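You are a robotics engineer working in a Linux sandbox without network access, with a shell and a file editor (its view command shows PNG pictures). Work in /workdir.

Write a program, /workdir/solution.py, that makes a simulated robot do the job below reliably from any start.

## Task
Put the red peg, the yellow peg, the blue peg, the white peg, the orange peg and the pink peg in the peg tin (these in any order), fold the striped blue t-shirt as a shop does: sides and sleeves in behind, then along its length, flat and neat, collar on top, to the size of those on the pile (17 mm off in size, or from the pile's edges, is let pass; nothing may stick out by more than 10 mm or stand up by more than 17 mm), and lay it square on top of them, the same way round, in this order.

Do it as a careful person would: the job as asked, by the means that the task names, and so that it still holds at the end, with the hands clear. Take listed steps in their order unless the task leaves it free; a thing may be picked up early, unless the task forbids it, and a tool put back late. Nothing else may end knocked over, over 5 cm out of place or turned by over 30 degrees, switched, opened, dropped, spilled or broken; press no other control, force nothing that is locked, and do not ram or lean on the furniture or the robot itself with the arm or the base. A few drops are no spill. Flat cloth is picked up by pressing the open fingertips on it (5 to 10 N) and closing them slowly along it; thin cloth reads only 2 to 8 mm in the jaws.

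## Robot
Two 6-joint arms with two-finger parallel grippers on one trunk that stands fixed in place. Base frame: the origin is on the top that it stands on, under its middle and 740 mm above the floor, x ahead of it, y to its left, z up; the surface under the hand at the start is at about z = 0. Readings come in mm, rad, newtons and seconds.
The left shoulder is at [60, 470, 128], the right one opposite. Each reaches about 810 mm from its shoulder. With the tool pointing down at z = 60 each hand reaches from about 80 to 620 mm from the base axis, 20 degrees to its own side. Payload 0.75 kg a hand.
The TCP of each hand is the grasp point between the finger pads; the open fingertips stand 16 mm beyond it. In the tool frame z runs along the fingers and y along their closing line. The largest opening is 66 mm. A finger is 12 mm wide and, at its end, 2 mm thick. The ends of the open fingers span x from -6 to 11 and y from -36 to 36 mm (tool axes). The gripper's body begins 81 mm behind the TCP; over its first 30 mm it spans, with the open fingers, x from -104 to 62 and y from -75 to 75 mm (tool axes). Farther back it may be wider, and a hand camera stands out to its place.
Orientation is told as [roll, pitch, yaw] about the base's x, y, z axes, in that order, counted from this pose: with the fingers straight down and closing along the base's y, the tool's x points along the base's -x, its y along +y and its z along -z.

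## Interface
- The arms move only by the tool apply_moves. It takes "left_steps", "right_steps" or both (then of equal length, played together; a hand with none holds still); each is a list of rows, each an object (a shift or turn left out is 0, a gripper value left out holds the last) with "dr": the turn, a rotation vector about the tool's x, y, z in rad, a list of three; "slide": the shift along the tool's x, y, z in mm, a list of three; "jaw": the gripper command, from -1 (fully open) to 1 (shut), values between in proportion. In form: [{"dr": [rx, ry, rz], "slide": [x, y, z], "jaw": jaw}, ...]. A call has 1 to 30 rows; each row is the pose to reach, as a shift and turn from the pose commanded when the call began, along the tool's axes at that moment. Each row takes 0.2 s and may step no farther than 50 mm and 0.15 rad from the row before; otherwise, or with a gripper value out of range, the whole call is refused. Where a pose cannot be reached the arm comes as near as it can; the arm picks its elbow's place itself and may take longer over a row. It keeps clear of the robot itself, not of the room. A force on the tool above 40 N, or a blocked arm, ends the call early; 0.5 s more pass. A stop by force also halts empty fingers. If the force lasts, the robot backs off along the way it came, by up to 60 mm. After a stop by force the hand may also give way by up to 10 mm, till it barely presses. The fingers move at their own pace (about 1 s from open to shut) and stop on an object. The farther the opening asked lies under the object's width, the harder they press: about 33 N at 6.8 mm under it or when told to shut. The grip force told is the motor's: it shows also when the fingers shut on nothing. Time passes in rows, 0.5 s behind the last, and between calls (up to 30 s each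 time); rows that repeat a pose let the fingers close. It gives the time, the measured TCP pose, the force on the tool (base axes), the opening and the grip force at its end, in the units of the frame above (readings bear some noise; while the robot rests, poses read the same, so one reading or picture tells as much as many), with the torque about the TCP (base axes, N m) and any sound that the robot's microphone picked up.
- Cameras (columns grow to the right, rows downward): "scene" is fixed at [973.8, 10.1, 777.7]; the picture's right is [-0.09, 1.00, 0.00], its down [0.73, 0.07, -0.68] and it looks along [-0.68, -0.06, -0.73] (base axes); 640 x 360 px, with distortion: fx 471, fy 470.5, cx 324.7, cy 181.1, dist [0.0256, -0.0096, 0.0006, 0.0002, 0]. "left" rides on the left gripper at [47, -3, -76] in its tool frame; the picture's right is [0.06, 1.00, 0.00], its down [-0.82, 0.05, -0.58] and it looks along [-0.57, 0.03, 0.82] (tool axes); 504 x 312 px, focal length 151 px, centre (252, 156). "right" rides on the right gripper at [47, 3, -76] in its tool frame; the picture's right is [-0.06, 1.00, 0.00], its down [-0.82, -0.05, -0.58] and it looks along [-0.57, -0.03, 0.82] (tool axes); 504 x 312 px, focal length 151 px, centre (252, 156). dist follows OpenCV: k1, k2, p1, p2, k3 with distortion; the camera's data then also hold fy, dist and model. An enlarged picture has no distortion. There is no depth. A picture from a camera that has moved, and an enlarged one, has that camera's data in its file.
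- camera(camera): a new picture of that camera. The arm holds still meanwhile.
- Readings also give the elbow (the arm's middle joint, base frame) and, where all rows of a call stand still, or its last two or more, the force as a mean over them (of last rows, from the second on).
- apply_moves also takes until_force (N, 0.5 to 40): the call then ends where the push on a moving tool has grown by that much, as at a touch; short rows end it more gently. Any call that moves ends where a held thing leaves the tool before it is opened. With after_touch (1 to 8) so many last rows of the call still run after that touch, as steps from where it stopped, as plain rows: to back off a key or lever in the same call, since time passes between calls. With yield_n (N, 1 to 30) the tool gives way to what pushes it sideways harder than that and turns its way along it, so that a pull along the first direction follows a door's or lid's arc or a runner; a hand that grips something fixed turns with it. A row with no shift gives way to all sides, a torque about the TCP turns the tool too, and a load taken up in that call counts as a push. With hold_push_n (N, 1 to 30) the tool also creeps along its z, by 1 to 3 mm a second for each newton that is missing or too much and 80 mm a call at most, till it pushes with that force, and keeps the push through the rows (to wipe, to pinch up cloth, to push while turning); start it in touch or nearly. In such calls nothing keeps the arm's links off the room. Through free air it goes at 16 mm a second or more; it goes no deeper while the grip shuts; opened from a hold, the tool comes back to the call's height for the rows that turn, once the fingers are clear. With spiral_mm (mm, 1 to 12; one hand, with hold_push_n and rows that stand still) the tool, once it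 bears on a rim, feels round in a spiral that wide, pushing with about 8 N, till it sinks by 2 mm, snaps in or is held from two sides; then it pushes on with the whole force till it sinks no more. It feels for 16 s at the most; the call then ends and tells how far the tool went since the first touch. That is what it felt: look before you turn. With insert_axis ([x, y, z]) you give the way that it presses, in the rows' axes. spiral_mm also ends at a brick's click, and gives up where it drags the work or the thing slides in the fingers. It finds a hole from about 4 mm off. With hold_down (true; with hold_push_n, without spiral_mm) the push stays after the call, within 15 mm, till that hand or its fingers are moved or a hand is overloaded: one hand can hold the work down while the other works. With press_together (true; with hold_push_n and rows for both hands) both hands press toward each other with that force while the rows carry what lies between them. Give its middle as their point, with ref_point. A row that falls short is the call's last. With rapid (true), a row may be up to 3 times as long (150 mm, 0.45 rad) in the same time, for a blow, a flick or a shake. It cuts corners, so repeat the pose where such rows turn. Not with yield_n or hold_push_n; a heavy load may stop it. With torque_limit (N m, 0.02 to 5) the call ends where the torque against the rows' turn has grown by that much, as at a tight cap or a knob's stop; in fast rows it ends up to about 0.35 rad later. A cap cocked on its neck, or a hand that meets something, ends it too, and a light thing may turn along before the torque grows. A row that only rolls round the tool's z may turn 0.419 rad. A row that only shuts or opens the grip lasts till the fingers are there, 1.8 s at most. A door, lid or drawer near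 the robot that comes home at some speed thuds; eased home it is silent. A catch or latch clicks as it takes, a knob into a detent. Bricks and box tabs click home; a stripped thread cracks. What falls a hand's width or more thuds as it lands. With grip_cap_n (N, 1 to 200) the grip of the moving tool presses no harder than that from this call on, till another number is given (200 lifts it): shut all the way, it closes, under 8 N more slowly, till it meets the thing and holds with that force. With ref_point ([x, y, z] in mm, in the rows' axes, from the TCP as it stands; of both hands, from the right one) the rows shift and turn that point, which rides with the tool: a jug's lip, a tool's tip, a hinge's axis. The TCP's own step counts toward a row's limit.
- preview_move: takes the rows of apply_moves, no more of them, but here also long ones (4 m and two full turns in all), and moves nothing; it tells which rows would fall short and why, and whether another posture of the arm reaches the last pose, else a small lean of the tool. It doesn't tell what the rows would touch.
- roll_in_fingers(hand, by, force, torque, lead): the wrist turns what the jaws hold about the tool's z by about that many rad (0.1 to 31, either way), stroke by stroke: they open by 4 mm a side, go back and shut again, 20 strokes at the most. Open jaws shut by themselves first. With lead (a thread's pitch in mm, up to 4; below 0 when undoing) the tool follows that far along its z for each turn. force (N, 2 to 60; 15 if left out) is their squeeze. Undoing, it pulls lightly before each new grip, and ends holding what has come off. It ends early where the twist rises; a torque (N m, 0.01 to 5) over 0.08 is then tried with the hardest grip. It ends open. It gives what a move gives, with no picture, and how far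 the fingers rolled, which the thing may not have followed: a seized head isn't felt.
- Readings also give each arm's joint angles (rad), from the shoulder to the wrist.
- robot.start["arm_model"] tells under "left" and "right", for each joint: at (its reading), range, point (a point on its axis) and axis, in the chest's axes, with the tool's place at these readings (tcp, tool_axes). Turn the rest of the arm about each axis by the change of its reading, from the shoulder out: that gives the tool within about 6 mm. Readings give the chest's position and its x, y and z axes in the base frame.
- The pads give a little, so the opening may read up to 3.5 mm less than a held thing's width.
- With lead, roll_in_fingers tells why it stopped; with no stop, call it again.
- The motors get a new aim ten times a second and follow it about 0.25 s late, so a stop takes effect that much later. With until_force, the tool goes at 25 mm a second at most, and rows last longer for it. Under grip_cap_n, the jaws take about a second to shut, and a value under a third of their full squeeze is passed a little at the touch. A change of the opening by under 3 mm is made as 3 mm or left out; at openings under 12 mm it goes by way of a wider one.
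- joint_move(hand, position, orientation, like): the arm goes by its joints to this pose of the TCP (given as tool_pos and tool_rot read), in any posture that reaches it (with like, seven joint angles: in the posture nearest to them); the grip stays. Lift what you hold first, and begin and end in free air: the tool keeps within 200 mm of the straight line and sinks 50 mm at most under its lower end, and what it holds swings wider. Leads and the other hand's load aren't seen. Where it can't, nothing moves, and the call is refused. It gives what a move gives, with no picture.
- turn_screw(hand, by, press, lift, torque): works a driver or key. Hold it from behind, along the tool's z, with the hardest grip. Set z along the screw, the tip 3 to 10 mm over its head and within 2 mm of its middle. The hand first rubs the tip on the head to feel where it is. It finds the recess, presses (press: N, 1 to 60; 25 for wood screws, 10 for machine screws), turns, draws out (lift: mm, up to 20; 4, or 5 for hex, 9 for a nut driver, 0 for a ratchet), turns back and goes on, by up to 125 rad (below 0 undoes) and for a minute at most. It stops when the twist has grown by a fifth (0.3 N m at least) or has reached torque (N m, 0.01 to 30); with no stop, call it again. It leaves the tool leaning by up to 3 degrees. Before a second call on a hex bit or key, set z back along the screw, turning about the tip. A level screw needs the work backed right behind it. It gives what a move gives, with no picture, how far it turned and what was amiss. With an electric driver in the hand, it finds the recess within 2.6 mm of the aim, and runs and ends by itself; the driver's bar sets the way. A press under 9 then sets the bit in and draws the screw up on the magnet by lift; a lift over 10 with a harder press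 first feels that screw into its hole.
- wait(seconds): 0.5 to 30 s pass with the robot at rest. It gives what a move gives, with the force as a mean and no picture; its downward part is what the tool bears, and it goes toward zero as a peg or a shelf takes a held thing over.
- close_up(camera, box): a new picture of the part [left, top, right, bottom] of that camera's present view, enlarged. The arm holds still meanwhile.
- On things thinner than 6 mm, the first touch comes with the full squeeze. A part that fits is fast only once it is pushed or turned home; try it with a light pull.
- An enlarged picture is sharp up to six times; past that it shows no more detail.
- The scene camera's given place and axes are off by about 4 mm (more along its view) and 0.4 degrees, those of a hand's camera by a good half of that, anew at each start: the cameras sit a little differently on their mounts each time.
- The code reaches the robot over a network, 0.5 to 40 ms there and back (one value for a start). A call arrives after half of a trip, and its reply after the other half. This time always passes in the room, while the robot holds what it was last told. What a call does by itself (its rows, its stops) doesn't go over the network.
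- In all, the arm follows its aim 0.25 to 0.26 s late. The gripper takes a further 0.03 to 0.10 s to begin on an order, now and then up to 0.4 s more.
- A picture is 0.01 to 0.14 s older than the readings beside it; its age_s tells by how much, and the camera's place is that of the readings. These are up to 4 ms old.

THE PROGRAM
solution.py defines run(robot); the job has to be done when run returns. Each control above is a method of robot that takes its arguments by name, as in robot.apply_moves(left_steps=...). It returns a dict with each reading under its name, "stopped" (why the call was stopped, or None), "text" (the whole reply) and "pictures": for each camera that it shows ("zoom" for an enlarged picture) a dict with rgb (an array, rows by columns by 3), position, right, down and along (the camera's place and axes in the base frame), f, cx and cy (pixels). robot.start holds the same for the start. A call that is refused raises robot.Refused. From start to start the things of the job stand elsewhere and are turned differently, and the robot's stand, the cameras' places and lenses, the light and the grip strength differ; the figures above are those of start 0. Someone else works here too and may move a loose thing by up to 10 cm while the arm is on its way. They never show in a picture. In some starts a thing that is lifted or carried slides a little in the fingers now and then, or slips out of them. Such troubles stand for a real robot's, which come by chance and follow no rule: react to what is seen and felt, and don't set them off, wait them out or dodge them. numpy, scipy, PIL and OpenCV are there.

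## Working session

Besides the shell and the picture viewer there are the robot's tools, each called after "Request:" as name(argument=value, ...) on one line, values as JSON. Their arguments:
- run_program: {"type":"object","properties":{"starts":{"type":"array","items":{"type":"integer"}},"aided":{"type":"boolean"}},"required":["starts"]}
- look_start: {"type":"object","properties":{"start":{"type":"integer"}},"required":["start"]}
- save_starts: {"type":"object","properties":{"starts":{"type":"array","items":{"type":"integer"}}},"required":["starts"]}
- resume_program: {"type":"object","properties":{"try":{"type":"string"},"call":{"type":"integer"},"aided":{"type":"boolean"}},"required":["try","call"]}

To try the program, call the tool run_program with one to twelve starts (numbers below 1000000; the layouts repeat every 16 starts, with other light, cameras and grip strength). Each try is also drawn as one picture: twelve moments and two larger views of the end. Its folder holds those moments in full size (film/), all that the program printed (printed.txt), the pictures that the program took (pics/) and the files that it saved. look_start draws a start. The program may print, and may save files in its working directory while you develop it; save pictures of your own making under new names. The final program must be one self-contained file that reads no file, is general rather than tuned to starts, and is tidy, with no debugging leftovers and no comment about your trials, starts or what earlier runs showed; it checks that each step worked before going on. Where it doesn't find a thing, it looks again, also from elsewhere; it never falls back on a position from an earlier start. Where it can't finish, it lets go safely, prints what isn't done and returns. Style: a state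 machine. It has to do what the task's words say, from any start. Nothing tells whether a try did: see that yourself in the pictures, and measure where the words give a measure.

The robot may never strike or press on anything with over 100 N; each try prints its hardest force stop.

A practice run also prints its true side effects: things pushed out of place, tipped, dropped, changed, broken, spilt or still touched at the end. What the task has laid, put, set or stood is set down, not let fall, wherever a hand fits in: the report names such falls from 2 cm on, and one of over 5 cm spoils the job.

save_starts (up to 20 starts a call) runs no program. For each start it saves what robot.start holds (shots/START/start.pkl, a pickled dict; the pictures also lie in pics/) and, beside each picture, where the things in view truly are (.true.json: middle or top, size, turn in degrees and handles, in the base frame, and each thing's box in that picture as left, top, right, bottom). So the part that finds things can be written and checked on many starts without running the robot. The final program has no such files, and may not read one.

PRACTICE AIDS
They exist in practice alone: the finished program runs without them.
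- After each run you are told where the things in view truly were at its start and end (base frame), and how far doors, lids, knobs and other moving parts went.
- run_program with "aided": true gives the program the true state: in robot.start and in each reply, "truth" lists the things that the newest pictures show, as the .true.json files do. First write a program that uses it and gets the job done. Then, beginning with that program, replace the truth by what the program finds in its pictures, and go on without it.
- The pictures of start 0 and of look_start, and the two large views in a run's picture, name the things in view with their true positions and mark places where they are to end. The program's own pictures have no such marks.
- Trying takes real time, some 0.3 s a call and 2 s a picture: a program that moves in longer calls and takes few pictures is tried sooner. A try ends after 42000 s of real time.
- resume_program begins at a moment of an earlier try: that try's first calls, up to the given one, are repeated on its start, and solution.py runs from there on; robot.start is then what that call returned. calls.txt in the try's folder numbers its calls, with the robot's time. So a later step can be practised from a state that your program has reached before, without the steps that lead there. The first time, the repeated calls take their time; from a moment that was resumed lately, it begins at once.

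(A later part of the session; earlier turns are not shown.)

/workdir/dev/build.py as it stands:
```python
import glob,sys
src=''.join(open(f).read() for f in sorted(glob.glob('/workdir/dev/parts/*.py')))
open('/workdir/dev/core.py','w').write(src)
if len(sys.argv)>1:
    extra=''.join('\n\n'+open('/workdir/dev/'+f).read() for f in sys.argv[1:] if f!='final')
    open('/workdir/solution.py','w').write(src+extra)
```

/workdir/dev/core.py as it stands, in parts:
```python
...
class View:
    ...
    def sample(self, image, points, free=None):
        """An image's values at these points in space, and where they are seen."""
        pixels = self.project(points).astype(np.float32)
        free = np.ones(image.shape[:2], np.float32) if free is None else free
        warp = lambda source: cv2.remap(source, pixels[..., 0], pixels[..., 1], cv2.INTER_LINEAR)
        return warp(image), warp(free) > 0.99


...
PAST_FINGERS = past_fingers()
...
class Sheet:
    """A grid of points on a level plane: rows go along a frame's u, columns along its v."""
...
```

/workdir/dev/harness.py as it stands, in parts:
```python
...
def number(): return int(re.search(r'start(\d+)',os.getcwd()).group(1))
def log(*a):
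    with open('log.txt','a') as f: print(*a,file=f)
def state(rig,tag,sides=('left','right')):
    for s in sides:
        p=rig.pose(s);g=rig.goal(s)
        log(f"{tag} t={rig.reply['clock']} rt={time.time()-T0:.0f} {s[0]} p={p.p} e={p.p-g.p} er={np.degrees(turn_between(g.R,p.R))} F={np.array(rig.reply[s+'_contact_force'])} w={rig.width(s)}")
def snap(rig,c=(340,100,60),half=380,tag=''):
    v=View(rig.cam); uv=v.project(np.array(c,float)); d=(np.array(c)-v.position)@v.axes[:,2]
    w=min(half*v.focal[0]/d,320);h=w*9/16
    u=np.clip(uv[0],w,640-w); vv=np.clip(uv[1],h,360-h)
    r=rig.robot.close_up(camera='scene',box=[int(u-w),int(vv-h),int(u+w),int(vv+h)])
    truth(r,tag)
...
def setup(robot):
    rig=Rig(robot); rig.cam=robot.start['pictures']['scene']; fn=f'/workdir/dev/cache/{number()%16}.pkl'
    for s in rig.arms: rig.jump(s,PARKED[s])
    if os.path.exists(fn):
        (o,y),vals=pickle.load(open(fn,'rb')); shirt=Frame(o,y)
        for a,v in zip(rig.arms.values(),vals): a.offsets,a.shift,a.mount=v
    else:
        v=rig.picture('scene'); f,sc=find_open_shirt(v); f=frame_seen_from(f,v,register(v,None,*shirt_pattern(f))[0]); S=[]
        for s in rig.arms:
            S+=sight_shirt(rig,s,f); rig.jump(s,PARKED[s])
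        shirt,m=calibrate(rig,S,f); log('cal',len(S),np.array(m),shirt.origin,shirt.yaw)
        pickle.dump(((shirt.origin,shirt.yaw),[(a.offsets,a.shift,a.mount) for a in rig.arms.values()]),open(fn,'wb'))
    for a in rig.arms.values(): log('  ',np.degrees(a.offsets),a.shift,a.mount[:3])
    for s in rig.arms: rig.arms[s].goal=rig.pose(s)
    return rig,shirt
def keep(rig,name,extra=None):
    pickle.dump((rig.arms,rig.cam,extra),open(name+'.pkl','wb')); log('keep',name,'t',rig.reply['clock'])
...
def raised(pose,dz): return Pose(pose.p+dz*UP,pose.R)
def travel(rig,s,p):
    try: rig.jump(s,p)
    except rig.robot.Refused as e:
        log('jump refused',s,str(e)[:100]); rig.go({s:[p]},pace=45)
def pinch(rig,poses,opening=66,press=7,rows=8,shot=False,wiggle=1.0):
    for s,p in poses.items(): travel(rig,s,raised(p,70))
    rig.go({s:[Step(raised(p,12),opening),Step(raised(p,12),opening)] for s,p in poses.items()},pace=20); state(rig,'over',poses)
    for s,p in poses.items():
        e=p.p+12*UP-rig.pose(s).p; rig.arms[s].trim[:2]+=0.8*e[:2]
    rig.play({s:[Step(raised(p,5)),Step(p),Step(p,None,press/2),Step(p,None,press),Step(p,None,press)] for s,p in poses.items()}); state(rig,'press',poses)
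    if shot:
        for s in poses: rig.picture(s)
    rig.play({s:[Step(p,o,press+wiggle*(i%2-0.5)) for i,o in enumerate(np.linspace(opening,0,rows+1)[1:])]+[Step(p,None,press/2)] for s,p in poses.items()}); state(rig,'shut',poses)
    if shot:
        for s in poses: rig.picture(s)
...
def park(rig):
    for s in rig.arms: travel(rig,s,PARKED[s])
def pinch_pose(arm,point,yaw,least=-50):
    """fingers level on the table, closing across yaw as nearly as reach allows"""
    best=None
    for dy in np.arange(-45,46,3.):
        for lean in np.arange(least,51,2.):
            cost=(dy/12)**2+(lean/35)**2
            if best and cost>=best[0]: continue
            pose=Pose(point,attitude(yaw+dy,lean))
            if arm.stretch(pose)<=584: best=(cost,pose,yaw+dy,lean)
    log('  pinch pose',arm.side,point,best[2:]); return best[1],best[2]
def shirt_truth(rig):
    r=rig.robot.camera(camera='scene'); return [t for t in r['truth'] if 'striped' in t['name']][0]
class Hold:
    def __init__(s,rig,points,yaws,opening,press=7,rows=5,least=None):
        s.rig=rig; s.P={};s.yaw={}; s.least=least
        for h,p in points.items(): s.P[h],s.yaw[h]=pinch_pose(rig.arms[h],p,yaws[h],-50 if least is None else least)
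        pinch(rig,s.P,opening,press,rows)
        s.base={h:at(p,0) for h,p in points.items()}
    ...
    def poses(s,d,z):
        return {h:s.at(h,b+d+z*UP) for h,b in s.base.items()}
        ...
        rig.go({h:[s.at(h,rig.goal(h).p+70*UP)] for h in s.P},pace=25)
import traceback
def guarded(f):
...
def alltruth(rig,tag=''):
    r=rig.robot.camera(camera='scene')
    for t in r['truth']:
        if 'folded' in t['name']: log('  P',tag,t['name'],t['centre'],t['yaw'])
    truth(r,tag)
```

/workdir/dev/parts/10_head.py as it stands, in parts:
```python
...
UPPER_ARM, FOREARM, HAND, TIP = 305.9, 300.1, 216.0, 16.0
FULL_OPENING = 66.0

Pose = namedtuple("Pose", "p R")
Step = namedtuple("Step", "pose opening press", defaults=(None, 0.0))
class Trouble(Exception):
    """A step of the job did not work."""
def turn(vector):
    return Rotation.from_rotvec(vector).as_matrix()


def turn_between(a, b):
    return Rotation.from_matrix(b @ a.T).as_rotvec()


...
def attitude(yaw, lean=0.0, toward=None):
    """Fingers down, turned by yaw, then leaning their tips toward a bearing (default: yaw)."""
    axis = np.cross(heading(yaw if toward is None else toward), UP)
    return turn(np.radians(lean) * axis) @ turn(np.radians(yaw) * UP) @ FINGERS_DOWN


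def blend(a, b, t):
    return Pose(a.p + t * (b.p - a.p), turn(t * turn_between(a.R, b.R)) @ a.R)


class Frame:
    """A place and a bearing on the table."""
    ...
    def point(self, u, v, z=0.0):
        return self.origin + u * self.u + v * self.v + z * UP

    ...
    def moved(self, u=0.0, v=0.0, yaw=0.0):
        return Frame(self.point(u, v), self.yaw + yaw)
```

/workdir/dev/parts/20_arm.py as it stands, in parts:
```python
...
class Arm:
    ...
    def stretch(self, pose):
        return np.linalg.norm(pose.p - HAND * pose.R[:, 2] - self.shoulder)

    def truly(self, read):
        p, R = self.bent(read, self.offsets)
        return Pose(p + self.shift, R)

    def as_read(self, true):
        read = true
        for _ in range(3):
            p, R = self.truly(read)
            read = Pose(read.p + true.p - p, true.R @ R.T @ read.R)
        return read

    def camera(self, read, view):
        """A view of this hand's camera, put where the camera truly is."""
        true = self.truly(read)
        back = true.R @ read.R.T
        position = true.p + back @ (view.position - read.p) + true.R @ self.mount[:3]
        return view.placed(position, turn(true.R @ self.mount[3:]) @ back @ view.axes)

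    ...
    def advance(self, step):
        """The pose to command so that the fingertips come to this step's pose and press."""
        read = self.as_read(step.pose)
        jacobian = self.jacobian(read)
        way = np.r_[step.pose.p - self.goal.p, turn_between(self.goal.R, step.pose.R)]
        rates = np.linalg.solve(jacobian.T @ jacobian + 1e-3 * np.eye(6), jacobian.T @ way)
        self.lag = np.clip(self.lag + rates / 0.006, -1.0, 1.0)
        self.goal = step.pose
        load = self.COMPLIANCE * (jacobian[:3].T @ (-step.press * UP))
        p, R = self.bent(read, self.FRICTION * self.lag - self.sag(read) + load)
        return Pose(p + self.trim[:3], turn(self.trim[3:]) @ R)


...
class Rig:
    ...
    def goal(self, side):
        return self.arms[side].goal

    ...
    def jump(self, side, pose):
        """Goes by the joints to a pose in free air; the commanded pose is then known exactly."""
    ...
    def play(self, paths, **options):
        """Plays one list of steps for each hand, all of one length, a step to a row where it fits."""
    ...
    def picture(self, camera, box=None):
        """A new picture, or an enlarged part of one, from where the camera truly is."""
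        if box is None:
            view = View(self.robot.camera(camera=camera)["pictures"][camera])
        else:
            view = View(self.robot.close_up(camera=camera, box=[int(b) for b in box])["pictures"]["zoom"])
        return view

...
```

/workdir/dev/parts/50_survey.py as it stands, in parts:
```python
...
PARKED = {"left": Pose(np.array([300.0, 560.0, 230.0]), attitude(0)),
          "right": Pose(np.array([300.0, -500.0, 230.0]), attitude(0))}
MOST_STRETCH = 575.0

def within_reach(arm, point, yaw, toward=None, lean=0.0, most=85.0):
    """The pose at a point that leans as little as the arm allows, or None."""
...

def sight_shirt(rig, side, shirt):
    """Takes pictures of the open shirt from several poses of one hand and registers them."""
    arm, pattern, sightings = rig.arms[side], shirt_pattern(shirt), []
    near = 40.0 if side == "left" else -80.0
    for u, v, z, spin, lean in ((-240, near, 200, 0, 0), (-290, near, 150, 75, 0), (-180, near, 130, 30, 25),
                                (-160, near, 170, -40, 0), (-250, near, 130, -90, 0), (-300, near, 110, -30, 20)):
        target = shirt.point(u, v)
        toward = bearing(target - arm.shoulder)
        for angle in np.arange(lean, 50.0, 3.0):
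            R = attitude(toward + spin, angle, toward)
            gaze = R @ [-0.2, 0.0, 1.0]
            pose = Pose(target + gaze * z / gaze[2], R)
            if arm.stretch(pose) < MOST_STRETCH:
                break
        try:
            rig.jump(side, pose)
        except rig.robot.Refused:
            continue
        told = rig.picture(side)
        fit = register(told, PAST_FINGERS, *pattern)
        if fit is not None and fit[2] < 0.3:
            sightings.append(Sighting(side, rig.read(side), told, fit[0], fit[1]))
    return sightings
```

View /workdir/dev/m.png

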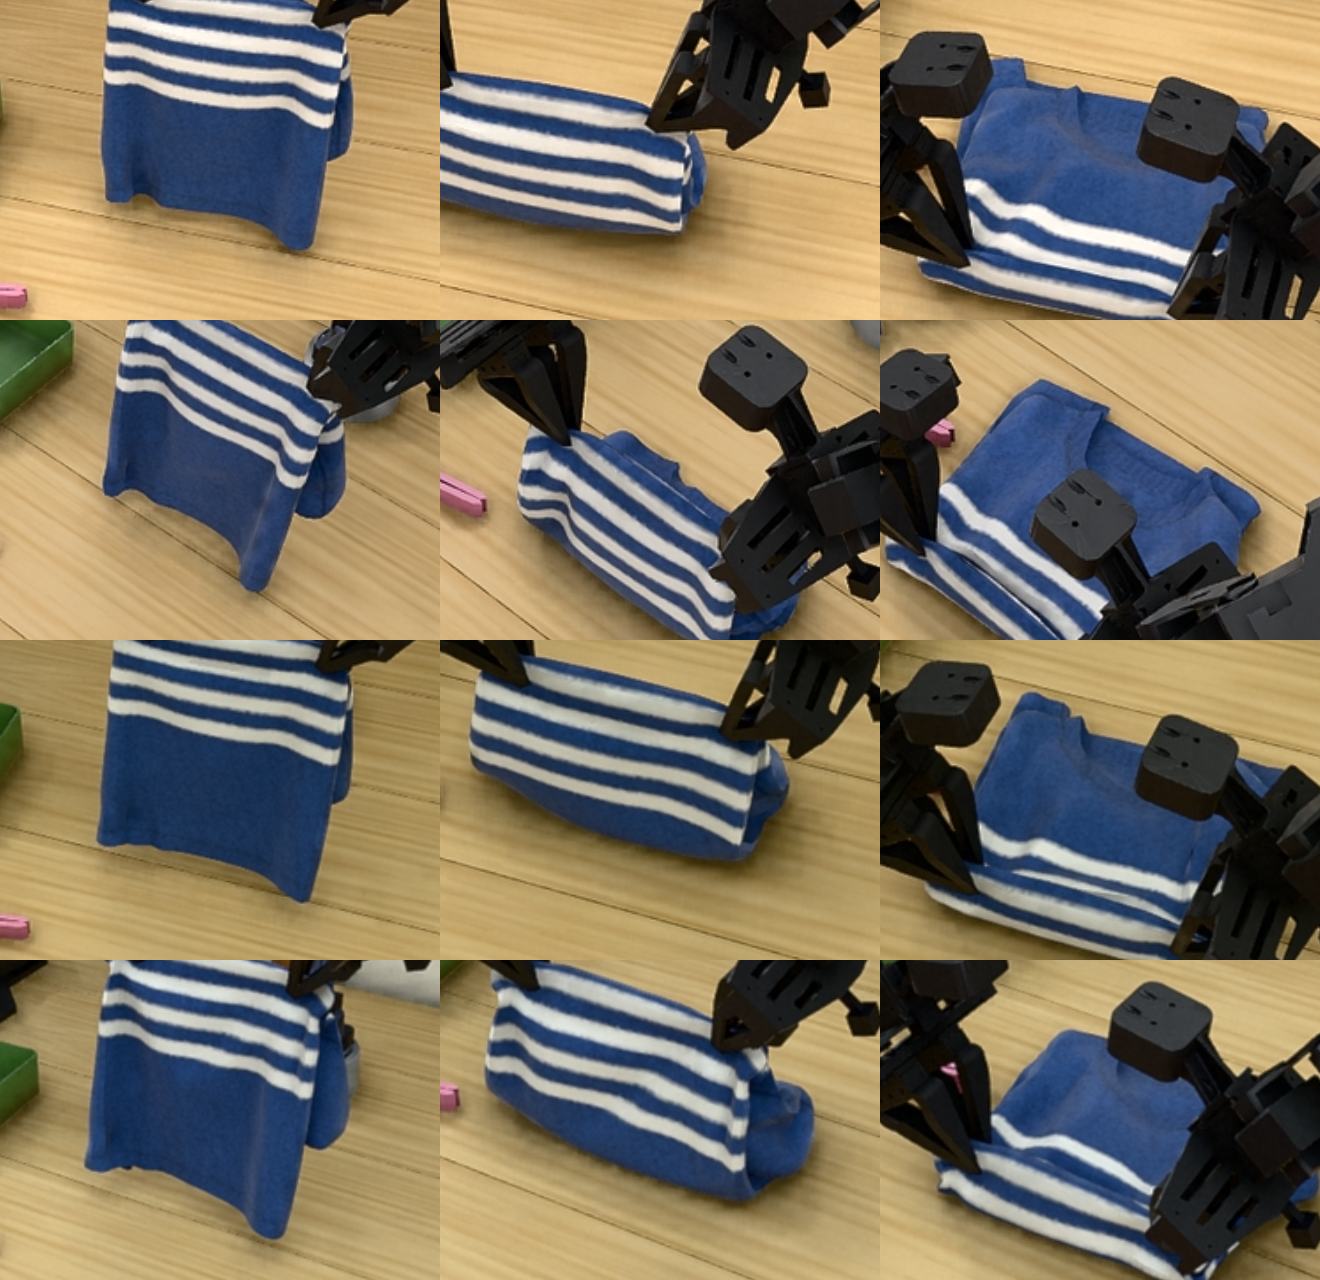

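```bash
cd /workdir/dev; python3 - <<'EOF'
s=open('parts/20_arm.py').read()
s=s.replace('''    def truly(self, read):''','''    def within_reach(self, pose):
        """The pose, with the fingers turned away from the shoulder as far as the reach demands."""
        span = pose.p - self.shoulder
        length = np.linalg.norm(span)
        allowed = np.arccos(np.clip((length ** 2 + HAND ** 2 - MOST_STRETCH ** 2) / (2 * HAND * length), -1, 1))
        excess = np.arccos(np.clip(pose.R[:, 2] @ span / length, -1, 1)) - allowed
        if excess <= 0:
            return pose
        axis = np.cross(pose.R[:, 2], span)
        return Pose(pose.p, turn(excess * axis / np.linalg.norm(axis)) @ pose.R)

    def truly(self, read):''')
s=s.replace('''        read = self.as_read(step.pose)
        jacobian = self.jacobian(read)
        way = np.r_[step.pose.p - self.goal.p, turn_between(self.goal.R, step.pose.R)]''','''        pose = self.within_reach(step.pose)
        read = self.as_read(pose)
        jacobian = self.jacobian(read)
        way = np.r_[pose.p - self.goal.p, turn_between(self.goal.R, pose.R)]''').replace("self.goal = step.pose\n","self.goal = pose\n")
open('parts/20_arm.py','w').write(s)
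s=open('parts/10_head.py').read()
s=s.replace("FULL_OPENING = 66.0\n","MOST_STRETCH = 584.0\nFULL_OPENING = 66.0\n")
open('parts/10_head.py','w').write(s)
s=open('parts/50_survey.py').read()
a=s.index('MOST_STRETCH = 575.0'); b=s.index('def sight_shirt')
s=s[:a]+'''LENS = np.array([47.0, 0.0, -92.0])      # a hand's camera, from its fingertips


def viewpoint(arm, target, height, yaw, lean=0.0):
    """The pose that shows a target in the free part of the hand's picture, from this far above it."""
    R = attitude(yaw, lean)
    for _ in range(8):
        gaze = R @ [-0.16, 0.0, 1.0]
        pose = Pose(target + gaze * height / gaze[2] - R @ LENS, R)
        R = blend(pose, arm.within_reach(pose), 0.5).R
    return pose


'''+s[b:]
s=s.replace("arm.stretch(pose) < MOST_STRETCH:","arm.stretch(pose) < MOST_STRETCH - 10:")
open('parts/50_survey.py','w').write(s)
EOF
cat > parts/60_strip.py <<'EOF'


# ---------------------------------------------------------------- the folded shirt

def overhead(views, sheet, classify):
    """What the views show on a sheet, each point from the camera most nearly above it."""
    best, steepest = None, np.zeros(sheet.u.shape)
    for view in views:
        seen, known = view.sample(classify(view.rgb), sheet.points, PAST_FINGERS)
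        rays = view.position - sheet.points
        steepness = known * rays[..., 2] / np.linalg.norm(rays, axis=2)
        best = seen if best is None else np.where((steepness > steepest)[..., None], seen, best)
        steepest = np.maximum(steepness, steepest)
    return best, steepest > 0


def largest_blob(mask):
    count, labels, stats, _ = cv2.connectedComponentsWithStats(mask.astype(np.uint8))
    if count < 2:
        raise Trouble("the shirt is not where it was laid")
    contours, _ = cv2.findContours((labels == 1 + np.argmax(stats[1:, 4])).astype(np.uint8),
                                   cv2.RETR_EXTERNAL, cv2.CHAIN_APPROX_NONE)
    return cv2.fillPoly(np.zeros(mask.shape, np.uint8), contours, 1) > 0


def extents(blob, values):
    """The least and the greatest value in each row of a blob."""
    return np.where(blob, values, np.inf).min(1), np.where(blob, values, -np.inf).max(1)


Strip = namedtuple("Strip", "frame length width right left")


def measure_strip(views, frame):
    """The shirt with its sides folded in: its frame, its size and the run of its two edges."""
    for _ in range(2):
        sheet = Sheet(frame, (-490, 35), (-160, 160), 1.0, 9.0)
        seen, known = overhead(views, sheet, blue_and_wood)
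        blob = largest_blob(known & (seen[..., 1] < 0.5))
        u = sheet.u[:, 0]
        right, left = extents(blob, sheet.v)
        rows = (u > -385) & (u < -40) & blob.any(1)
        if rows.sum() < 200:
            raise Trouble("the shirt does not lie at full length")
        slope, middle = np.polyfit(u[rows], (left[rows] + right[rows]) / 2, 1)
        neck, hem = (np.median(ends[np.abs(sheet.v[0] - middle - slope * end) < 25])
                     for ends, end in zip(extents(blob.T, sheet.u.T), (-435, 0)))
        shift = (neck + 435 + hem) / 2
        frame = frame.moved(shift, middle + slope * shift, np.degrees(np.arctan(slope)))
    rows = (u > -385) & (u < -8)
    return Strip(frame, hem - neck, float(np.median((left - right)[rows])), right[rows], left[rows])
EOF
python3 build.py
python3 - <<'EOF'
h=open('/workdir/dev/harness.py').read()
a=h.index('def pinch_pose'); b=h.index('import traceback')
h=h[:a]+'''def pinch_pose(arm,point,yaw,least=-50):
    best=None
    for dy in np.arange(-45,46,3.):
        for lean in np.arange(least,51,2.):
            cost=(dy/12)**2+(lean/35)**2
            if best and cost>=best[0]: continue
            pose=Pose(point,attitude(yaw+dy,lean))
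            if arm.stretch(pose)<=MOST_STRETCH: best=(cost,pose,yaw+dy,lean)
    log('  pinch pose',arm.side,point,np.array(best[2:])); return best[1]
def views(rig,poses,name=None):
    rig.go({s:[p,p] for s,p in poses.items()},pace=45)
    out=[]
    for s in poses:
        told=rig.picture(s); out.append(rig.arms[s].camera(rig.read(s),told))
    if name: pickle.dump(out,open(name+'.views','wb'))
    return out
'''+h[b:]
h=h.replace("    for s in rig.arms: rig.jump(s,PARKED[s])\n    if os.path.exists(fn):","    if os.path.exists(fn):").replace("        v=rig.picture('scene'); f,sc","        park(rig); v=rig.picture('scene'); f,sc")
h=h.replace("def pinch(rig,poses,opening=66,press=7,rows=8,shot=False,wiggle=1.0):\n    for s,p in poses.items(): travel(rig,s,raised(p,70))","def pinch(rig,poses,opening=66,press=7,rows=8,shot=False,wiggle=1.0,jump=True):\n    if jump:\n        for s,p in poses.items(): travel(rig,s,raised(p,70))\n    else: rig.go({s:[Step(raised(p,70),opening)] for s,p in poses.items()},pace=45)")
open('/workdir/dev/harness.py','w').write(h)
EOF
cat > /workdir/solution.py <<'EOF'
import sys; sys.path.insert(0,'/workdir/dev')
from harness import *
W=Frame((555,58),0)
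def zlay(rig,shirt,kind,sweep,op=40,zr=184,vg=-84):
    A=rig.arms; U={'right':-403,'left':-22}
    P={s:pinch_pose(A[s],shirt.point(u,vg,3),shirt.yaw) for s,u in U.items()}
    travel(rig,'left',Pose(np.array([450.,200,200]),attitude(0)))
    pinch(rig,dict(right=P['right'],left=P['left']),op,rows=5)
    R={'right':attitude(0),'left':attitude(0,44)}; T={'right':-2,'left':2}
    def go(*w,pace=30,f=W): rig.go({s:[Pose(f.point(U[s]+T[s],v,z),R[s]) for v,z in w] for s in U},pace=pace)
    rig.go({s:[raised(P[s],10),Pose(shirt.point(U[s]+T[s],vg+10,110),P[s].R)] for s in U})
    end=-73; vr=end+zr+5; top=362
    if kind=='a': go((-95,280),(-115,top),(-115,top),(-115,top)); w=[(-105,338),(-60,320),(-20,285),(vr,zr)]
    if kind=='b': go((-95,280),(-115,top)); w=[(vr,zr)]
    if kind=='c': go((-95,280),(-105,top),(-105,top)); w=[(-95,338),(-60,320),(vr+30,zr-35),(vr-5,zr)]
    go(*w,pace=22); state(rig,'turn')
    go((end+72,75),(end+18,22),(end,12),pace=22); state(rig,'laid')
    rig.play({s:[Step(rig.goal(s),op)] for s in U})
    if sweep: go((end-22,14),pace=12)
    go((end-(22 if sweep else 0),90))
def slide(rig,a,b,z,press=6,name=''):
    L='left'; P=lambda f,z:Pose(f.point(0,0,z),attitude(f.yaw))
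    rig.go({L:[Step(P(a,z+70),66)]},pace=45); rig.go({L:[P(a,z+12),P(a,z+12)]},pace=25)
    rig.arms[L].trim[:2]+=0.8*(P(a,z).p-rig.pose(L).p)[:2]
    rig.play({L:[Step(P(a,z),None,p) for p in (0,press/2,press,press)]}); state(rig,'on',[L])
    rig.go({L:[Step(P(b,z),None,press)]*2},pace=22); state(rig,'slid',[L])
    rig.go({L:[P(b,z+6),P(b,z+70)]},pace=25); rig.arms[L].trim[:]=0
def half(rig,strip,pile,op,drag,sweep,u=-203):
    A=rig.arms; g=strip.width/2-22; V={'right':-g,'left':g}; f=strip.frame
    Rf=lambda f:{'right':attitude(f.yaw+84,48),'left':attitude(f.yaw-90,26)}
    P={s:Pose(f.point(u,V[s],6),Rf(f)[s]) for s in V}
    pinch(rig,P,op,rows=5,jump=False)
    def go(f,*w,pace=25): rig.go({s:[Pose(f.point(a,V[s]*(1+2/g),z),Rf(f)[s]) for a,z in w] for s in V},pace=pace)
    go(f,(u,20),(u-20,130),(u-40,240),pace=30)
    e=95; s0=e-190-drag
    go(pile,(s0-15,42+235),(s0-15,42+235),pace=30); state(rig,'top'); snap(rig,pile.point(-100,0,150),300)
    go(pile,(s0+15,42+200),(e-105-drag*.15,42+115),(e-25,42+38),(e,42+24),pace=20); state(rig,'laid'); snap(rig,pile.point(0,0,60),250)
    rig.play({s:[Step(rig.goal(s),op)] for s in V})
    if sweep: go(pile,(e+25,42+27),pace=12)
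    go(pile,(e+(25 if sweep else 0),42+100))
def inspect(rig,pile,name):
    A=rig.arms
    v=views(rig,{'left':viewpoint(A['left'],pile.point(0,0,60),320,pile.yaw-45),'right':Pose(np.array([330.,-100,200]),attitude(60,20))},name)
    snap(rig,pile.point(0,0,50),200); alltruth(rig,name)
@guarded
def run(robot):
    rig,shirt=setup(robot); k=number()//16; A=rig.arms; home=Frame((354,550),16)
    kind,zs,op,drag,hs=[('a',1,50,45,1),('b',1,50,10,1),('c',1,50,85,1),('a',0,40,45,0),('b',0,40,85,1),('c',0,50,45,0)][k]
    zlay(rig,shirt,kind,zs)
    vs=views(rig,{'left':viewpoint(A['left'],W.point(-220,30,9),290,-90,18),'right':viewpoint(A['right'],W.point(-220,-30,9),290,90,18)},'strip'); snap(rig)
    strip=measure_strip(vs,W) if not os.getcwd().startswith('/tmp/tmp') else Strip(W,435,182,np.zeros(400),np.zeros(400))
    log('strip',strip.frame.origin,round(strip.frame.yaw,1),strip.length,strip.width,strip.right[::40],strip.left[::40]); keep(rig,'b',strip)
    views(rig,{'left':viewpoint(A['left'],home.point(0,0,40),330,0)},'home')
    near=Frame((285,strip.frame.point(-220,strip.width/2+122)[1]),0)
    slide(rig,home,near,36)
    views(rig,{'left':viewpoint(A['left'],near.point(0,0,40),330,-45)},'near'); alltruth(rig,'near'); keep(rig,'c',(strip,near))
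    half(rig,strip,near,op,drag,hs); inspect(rig,near,'packet'); keep(rig,'d',near)
    if k in (0,1,2): slide(rig,near,home,48,5+k); inspect(rig,home,'back')
EOF
python3 dry.py 12 28 44 60 76 92| awk '!s[$1 $2 $3]++' | head -30; cat $(ls -dt /tmp/tmp*_start92 | head -1)/log.txt | tail -5 | cut -c1-200
```

```text
12 ok 54 calls 77 s 16 pics /tmp/tmp9mhk2sos_start12
28 ok 54 calls 75 s 16 pics /tmp/tmpufe3wedz_start28
44 ok 54 calls 78 s 16 pics /tmp/tmp7lqcz4n6_start44
60 ok 42 calls 63 s 12 pics /tmp/tmpzt9nt7u3_start60
76 ok 43 calls 63 s 12 pics /tmp/tmpeptbqx_m_start76
92 ok 42 calls 64 s 12 pics /tmp/tmplu8brum__start92
  T  top 8.0 open 1.0 own [[565, -67, 2], [566, 266, 2], [219, 352, 3], [219, -152, 3]] neck [131.0, 100.0, 2.0] 
  P packet folded cream t-shirt [354.0, 540.0, 31.0] 106.0
  P packet folded red t-shirt [345.0, 529.0, 10.0] 104.0
  T packet top 8.0 open 1.0 own [[565, -67, 2], [566, 266, 2], [219, 352, 3], [219, -152, 3]] neck [131.0, 100.0, 2.0] 
keep d t 63.9
```

```bash
cd /workdir; ls; ls dev dev/parts runs; wc -l solution.py dev/parts/*.py dev/harness.py
```

```text
dev
pics
runs
shots
solution.py
start0
dev:
__pycache__
build.py
cache
cal1.py
cal12.pkl
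cal15.pkl
cal2.py
cal28.pkl
cal3.py
cal7.pkl
core.py
dry.py
harness.py
kin.py
lib0.py
m.png
m0.png
m1.png
mont.py
ortho.py
parts
reg.py
sag.py
tmpl.py
top.py

dev/parts:
10_head.py
20_arm.py
30_view.py
40_shirt.py
50_survey.py
60_strip.py

runs:
002_start1
003_start12
004_start12
005_start12
006_start12
006_start15
006_start28
006_start7
007_start12
007_start28
007_start7
008_start12
008_start28
008_start44
008_start60
008_start76
009_start12
009_start28
009_start44
009_start60
010_start12
010_start28
010_start44
010_start60
010_start76
   58 solution.py
   74 dev/parts/10_head.py
  211 dev/parts/20_arm.py
  106 dev/parts/30_view.py
   89 dev/parts/40_shirt.py
   42 dev/parts/50_survey.py
   51 dev/parts/60_strip.py
   90 dev/harness.py
  721 total
```

```bash
cd /workdir; cat dev/parts/10_head.py dev/parts/20_arm.py
```

```text
"""Puts six pegs in their tin, folds a t-shirt and lays it on the pile."""
from collections import namedtuple

import cv2
import numpy as np
from scipy.spatial.transform import Rotation

# Lengths are in mm, in the base frame. A hand's pose is that of its fingertips.

UP = np.array([0.0, 0.0, 1.0])
FINGERS_DOWN = np.diag([-1.0, 1.0, -1.0])
SHOULDERS = {"left": np.array([60.0, 470.0, 128.0]), "right": np.array([60.0, -470.0, 128.0])}
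UPPER_ARM, FOREARM, HAND, TIP = 305.9, 300.1, 216.0, 16.0
MOST_STRETCH = 584.0
FULL_OPENING = 66.0

Pose = namedtuple("Pose", "p R")
Step = namedtuple("Step", "pose opening press", defaults=(None, 0.0))


class Trouble(Exception):
    """A step of the job did not work."""


def turn(vector):
    return Rotation.from_rotvec(vector).as_matrix()


def turn_between(a, b):
    return Rotation.from_matrix(b @ a.T).as_rotvec()


def heading(degrees):
    return np.array([np.cos(np.radians(degrees)), np.sin(np.radians(degrees)), 0.0])


def bearing(vector):
    return float(np.degrees(np.arctan2(vector[1], vector[0])))


def wrap(degrees, period=360.0):
    return (degrees + period / 2) % period - period / 2


def at(point, z):
    return np.array([point[0], point[1], z], float)


def attitude(yaw, lean=0.0, toward=None):
    """Fingers down, turned by yaw, then leaning their tips toward a bearing (default: yaw)."""
    axis = np.cross(heading(yaw if toward is None else toward), UP)
    return turn(np.radians(lean) * axis) @ turn(np.radians(yaw) * UP) @ FINGERS_DOWN


def blend(a, b, t):
    return Pose(a.p + t * (b.p - a.p), turn(t * turn_between(a.R, b.R)) @ a.R)


class Frame:
    """A place and a bearing on the table."""

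    def __init__(self, origin, yaw):
        self.origin, self.yaw = at(origin, 0.0), float(yaw)
        self.u, self.v = heading(yaw), heading(yaw + 90)

    def point(self, u, v, z=0.0):
        return self.origin + u * self.u + v * self.v + z * UP

    def local(self, points):
        d = np.asarray(points, float)[..., :2] - self.origin[:2]
        return np.stack([d @ self.u[:2], d @ self.v[:2]], -1)

    def moved(self, u=0.0, v=0.0, yaw=0.0):
        return Frame(self.point(u, v), self.yaw + yaw)


# ---------------------------------------------------------------- the arms

class Arm:
    """One arm's model: the errors of its readings, its sag and its friction."""

    COMPLIANCE = np.array([9.2, 6.5, 8.6, 15.0, 18.0, 50.0]) * 1e-6     # rad per N mm
    FRICTION = np.array([4.0, 11.0, 10.0, 3.0, 3.0, 6.0]) * 1e-3        # rad of lag

    def __init__(self, side):
        self.side, self.shoulder = side, SHOULDERS[side]
        self.offsets, self.shift, self.mount = np.zeros(6), np.zeros(3), np.zeros(6)
        self.lag = np.zeros(6)
        self.trim = np.zeros(6)
        self.aim = self.goal = None

    def skeleton(self, pose):
        """The six joint axes and a point on each, elbow up."""
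        wrist = pose.p - HAND * pose.R[:, 2]
        span = wrist - self.shoulder
        length = min(np.linalg.norm(span), UPPER_ARM + FOREARM - 1.0)
        out = heading(bearing(span))
        rise = np.arctan2(span[2], span @ out) + np.arccos(
            (UPPER_ARM ** 2 + length ** 2 - FOREARM ** 2) / (2 * UPPER_ARM * length))
        elbow = self.shoulder + UPPER_ARM * (np.cos(rise) * out + np.sin(rise) * UP)
        across, along = np.cross(UP, out), (wrist - elbow) / np.linalg.norm(wrist - elbow)
        pitch = np.cross(along, pose.R[:, 2])
        pitch /= max(np.linalg.norm(pitch), 1e-6)
        return (np.array([UP, across, across, along, pitch, pose.R[:, 2]]),
                np.array([self.shoulder, self.shoulder, elbow, wrist, wrist, wrist]))

    def jacobian(self, pose, point=None):
        axes, pivots = self.skeleton(pose)
        return np.hstack([np.cross(axes, (pose.p if point is None else point) - pivots), axes]).T

    def bent(self, pose, angles):
        """The pose after each joint has turned by a further small angle."""
        p, R = pose
        for axis, pivot, angle in list(zip(*self.skeleton(pose), angles))[::-1]:
            step = turn(axis * angle)
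            p, R = pivot + step @ (p - pivot), step @ R
        return Pose(p, R)

    def stretch(self, pose):
        return np.linalg.norm(pose.p - HAND * pose.R[:, 2] - self.shoulder)

    def within_reach(self, pose):
        """The pose, with the fingers turned away from the shoulder as far as the reach demands."""
        span = pose.p - self.shoulder
        length = np.linalg.norm(span)
        allowed = np.arccos(np.clip((length ** 2 + HAND ** 2 - MOST_STRETCH ** 2) / (2 * HAND * length), -1, 1))
        excess = np.arccos(np.clip(pose.R[:, 2] @ span / length, -1, 1)) - allowed
        if excess <= 0:
            return pose
        axis = np.cross(pose.R[:, 2], span)
        return Pose(pose.p, turn(excess * axis / np.linalg.norm(axis)) @ pose.R)

    def truly(self, read):
        p, R = self.bent(read, self.offsets)
        return Pose(p + self.shift, R)

    def as_read(self, true):
        read = true
        for _ in range(3):
            p, R = self.truly(read)
            read = Pose(read.p + true.p - p, true.R @ R.T @ read.R)
        return read

    def camera(self, read, view):
        """A view of this hand's camera, put where the camera truly is."""
        true = self.truly(read)
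        back = true.R @ read.R.T
        position = true.p + back @ (view.position - read.p) + true.R @ self.mount[:3]
        return view.placed(position, turn(true.R @ self.mount[3:]) @ back @ view.axes)

    def sag(self, pose):
        axes, pivots = self.skeleton(pose)
        lever = lambda joint, arm: -axes[joint] @ np.cross(arm, UP)
        upper, fore, hand = pivots[2] - pivots[1], pivots[3] - pivots[2], 100 * pose.R[:, 2]
        return 1e-6 * np.array([
            0.0,
            2000 + 42.4 * lever(1, upper) + 23.7 * lever(1, fore) + 45 * lever(1, hand),
            4500 + 7.0 * lever(2, fore) + 62 * lever(2, hand),
            180 * lever(3, hand), 90 * lever(4, hand), 0.0])

    def advance(self, step):
        """The pose to command so that the fingertips come to this step's pose and press."""
        pose = self.within_reach(step.pose)
        read = self.as_read(pose)
        jacobian = self.jacobian(read)
        way = np.r_[pose.p - self.goal.p, turn_between(self.goal.R, pose.R)]
        rates = np.linalg.solve(jacobian.T @ jacobian + 1e-3 * np.eye(6), jacobian.T @ way)
        self.lag = np.clip(self.lag + rates / 0.006, -1.0, 1.0)
        self.goal = pose
        load = self.COMPLIANCE * (jacobian[:3].T @ (-step.press * UP))
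        p, R = self.bent(read, self.FRICTION * self.lag - self.sag(read) + load)
        return Pose(p + self.trim[:3], turn(self.trim[3:]) @ R)


def as_row(origin, pose, opening):
    row = {"slide": (origin.R.T @ (pose.p - origin.p)).tolist(),
           "dr": Rotation.from_matrix(origin.R.T @ pose.R).as_rotvec().tolist()}
    if opening is not None:
        row["jaw"] = float(np.clip(1 - 2 * opening / FULL_OPENING, -1, 1))
    return row


class Rig:
    """Moves the hands through true poses and takes their pictures."""

    def __init__(self, robot):
        self.robot, self.reply = robot, robot.start
        self.arms = {side: Arm(side) for side in SHOULDERS}
        for side in self.arms:
            self.resync(side)

    def read(self, side):
        R = Rotation.from_euler("xyz", self.reply[side + "_tool_rot"]).as_matrix() @ FINGERS_DOWN
        return Pose(np.array(self.reply[side + "_tool_pos"], float) + TIP * R[:, 2], R)

    def pose(self, side):
        return self.arms[side].truly(self.read(side))

    def goal(self, side):
        return self.arms[side].goal

    def width(self, side):
        return float(self.reply[side + "_gripper_width"])

    def resync(self, side):
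        """Works the commanded pose out of the readings, where it is not known."""
        arm, read = self.arms[side], self.read(side)
        axes, pivots = arm.skeleton(read)
        torques = np.cross(axes, pivots[3] - pivots) @ np.array(self.reply[side + "_contact_force"])
        arm.aim = arm.bent(read, -arm.sag(read) - arm.COMPLIANCE * torques)
        arm.goal = arm.truly(read)

    def jump(self, side, pose):
        """Goes by the joints to a pose in free air; the commanded pose is then known exactly."""
        arm = self.arms[side]
        arm.trim[:] = 0.0
        aim = arm.advance(Step(pose))
        angles = Rotation.from_matrix(aim.R @ FINGERS_DOWN).as_euler("xyz")
        self.reply = self.robot.joint_move(
            hand=side, position=(aim.p - TIP * aim.R[:, 2]).tolist(), orientation=angles.tolist(),
            like=[0.0, 0.0, 0.0, 1.5, 0.0, 1.4, 0.0])
        arm.aim = aim
        if self.reply["stopped"]:
            self.resync(side)
            raise Trouble(f"the {side} arm was stopped: {self.reply['stopped']}")

    def play(self, paths, **options):
        """Plays one list of steps for each hand, all of one length, a step to a row where it fits."""
        tool = lambda aim: Pose(aim.p - TIP * aim.R[:, 2], aim.R)
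        arms = [self.arms[side] for side in paths]
        rows = [[(tool(arm.aim), None) for arm in arms]]
        for steps in zip(*paths.values()):
            before = [pose for pose, _ in rows[-1]]
            for arm, step in zip(arms, steps):
                arm.aim = arm.advance(step)
            count = int(max(max(np.linalg.norm(tool(arm.aim).p - pose.p) / 48,
                                np.linalg.norm(turn_between(pose.R, arm.aim.R)) / 0.14)
                            for arm, pose in zip(arms, before))) + 1
            rows += [[(blend(pose, tool(arm.aim), (i + 1) / count), step.opening)
                      for arm, pose, step in zip(arms, before, steps)] for i in range(count)]
        for first in range(0, len(rows) - 1, 30):
            origins, *batch = rows[first:first + 31]
            steps = {side + "_steps": [as_row(origins[i][0], *row[i]) for row in batch]
                     for i, side in enumerate(paths)}
            self.reply = self.robot.apply_moves(**steps, **options)
            if self.reply["stopped"]:
                for side in paths:
                    self.resync(side)
                raise Trouble(f"a move was stopped: {self.reply['stopped']}")
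        if any(np.linalg.norm(self.pose(side).p - self.goal(side).p) > 35 + 5 * steps[-1].press
               for side, steps in paths.items()):
            for side in paths:
                self.resync(side)
            raise Trouble("a hand fell short of its goal: " + self.reply["text"][:600])

    def line(self, routes, pace=30.0):
        """Steps along straight legs between each hand's waypoints, the hands keeping time."""
        last = {side: self.goal(side) for side in routes}
        paths = {side: [] for side in routes}
        for leg in zip(*routes.values()):
            ends = {side: end if isinstance(end, Step) else Step(end) for side, end in zip(routes, leg)}
            count = max(max(np.linalg.norm(end.pose.p - last[side].p) / pace,
                            np.linalg.norm(turn_between(last[side].R, end.pose.R)) / 0.11)
                        for side, end in ends.items())
            count = max(1, int(np.ceil(count)))
            for side, end in ends.items():
                paths[side] += [end._replace(pose=blend(last[side], end.pose, (i + 1) / count))
                                for i in range(count)]
                last[side] = end.pose
        return paths

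    def go(self, routes, pace=30.0, **options):
        self.play(self.line(routes, pace), **options)

    def picture(self, camera, box=None):
        """A new picture, or an enlarged part of one, from where the camera truly is."""
        if box is None:
            view = View(self.robot.camera(camera=camera)["pictures"][camera])
        else:
            view = View(self.robot.close_up(camera=camera, box=[int(b) for b in box])["pictures"]["zoom"])
        return view

    def look(self, side):
        self.reply = self.robot.wait(seconds=0.5)
        return self.arms[side].camera(self.read(side), self.picture(side))
```

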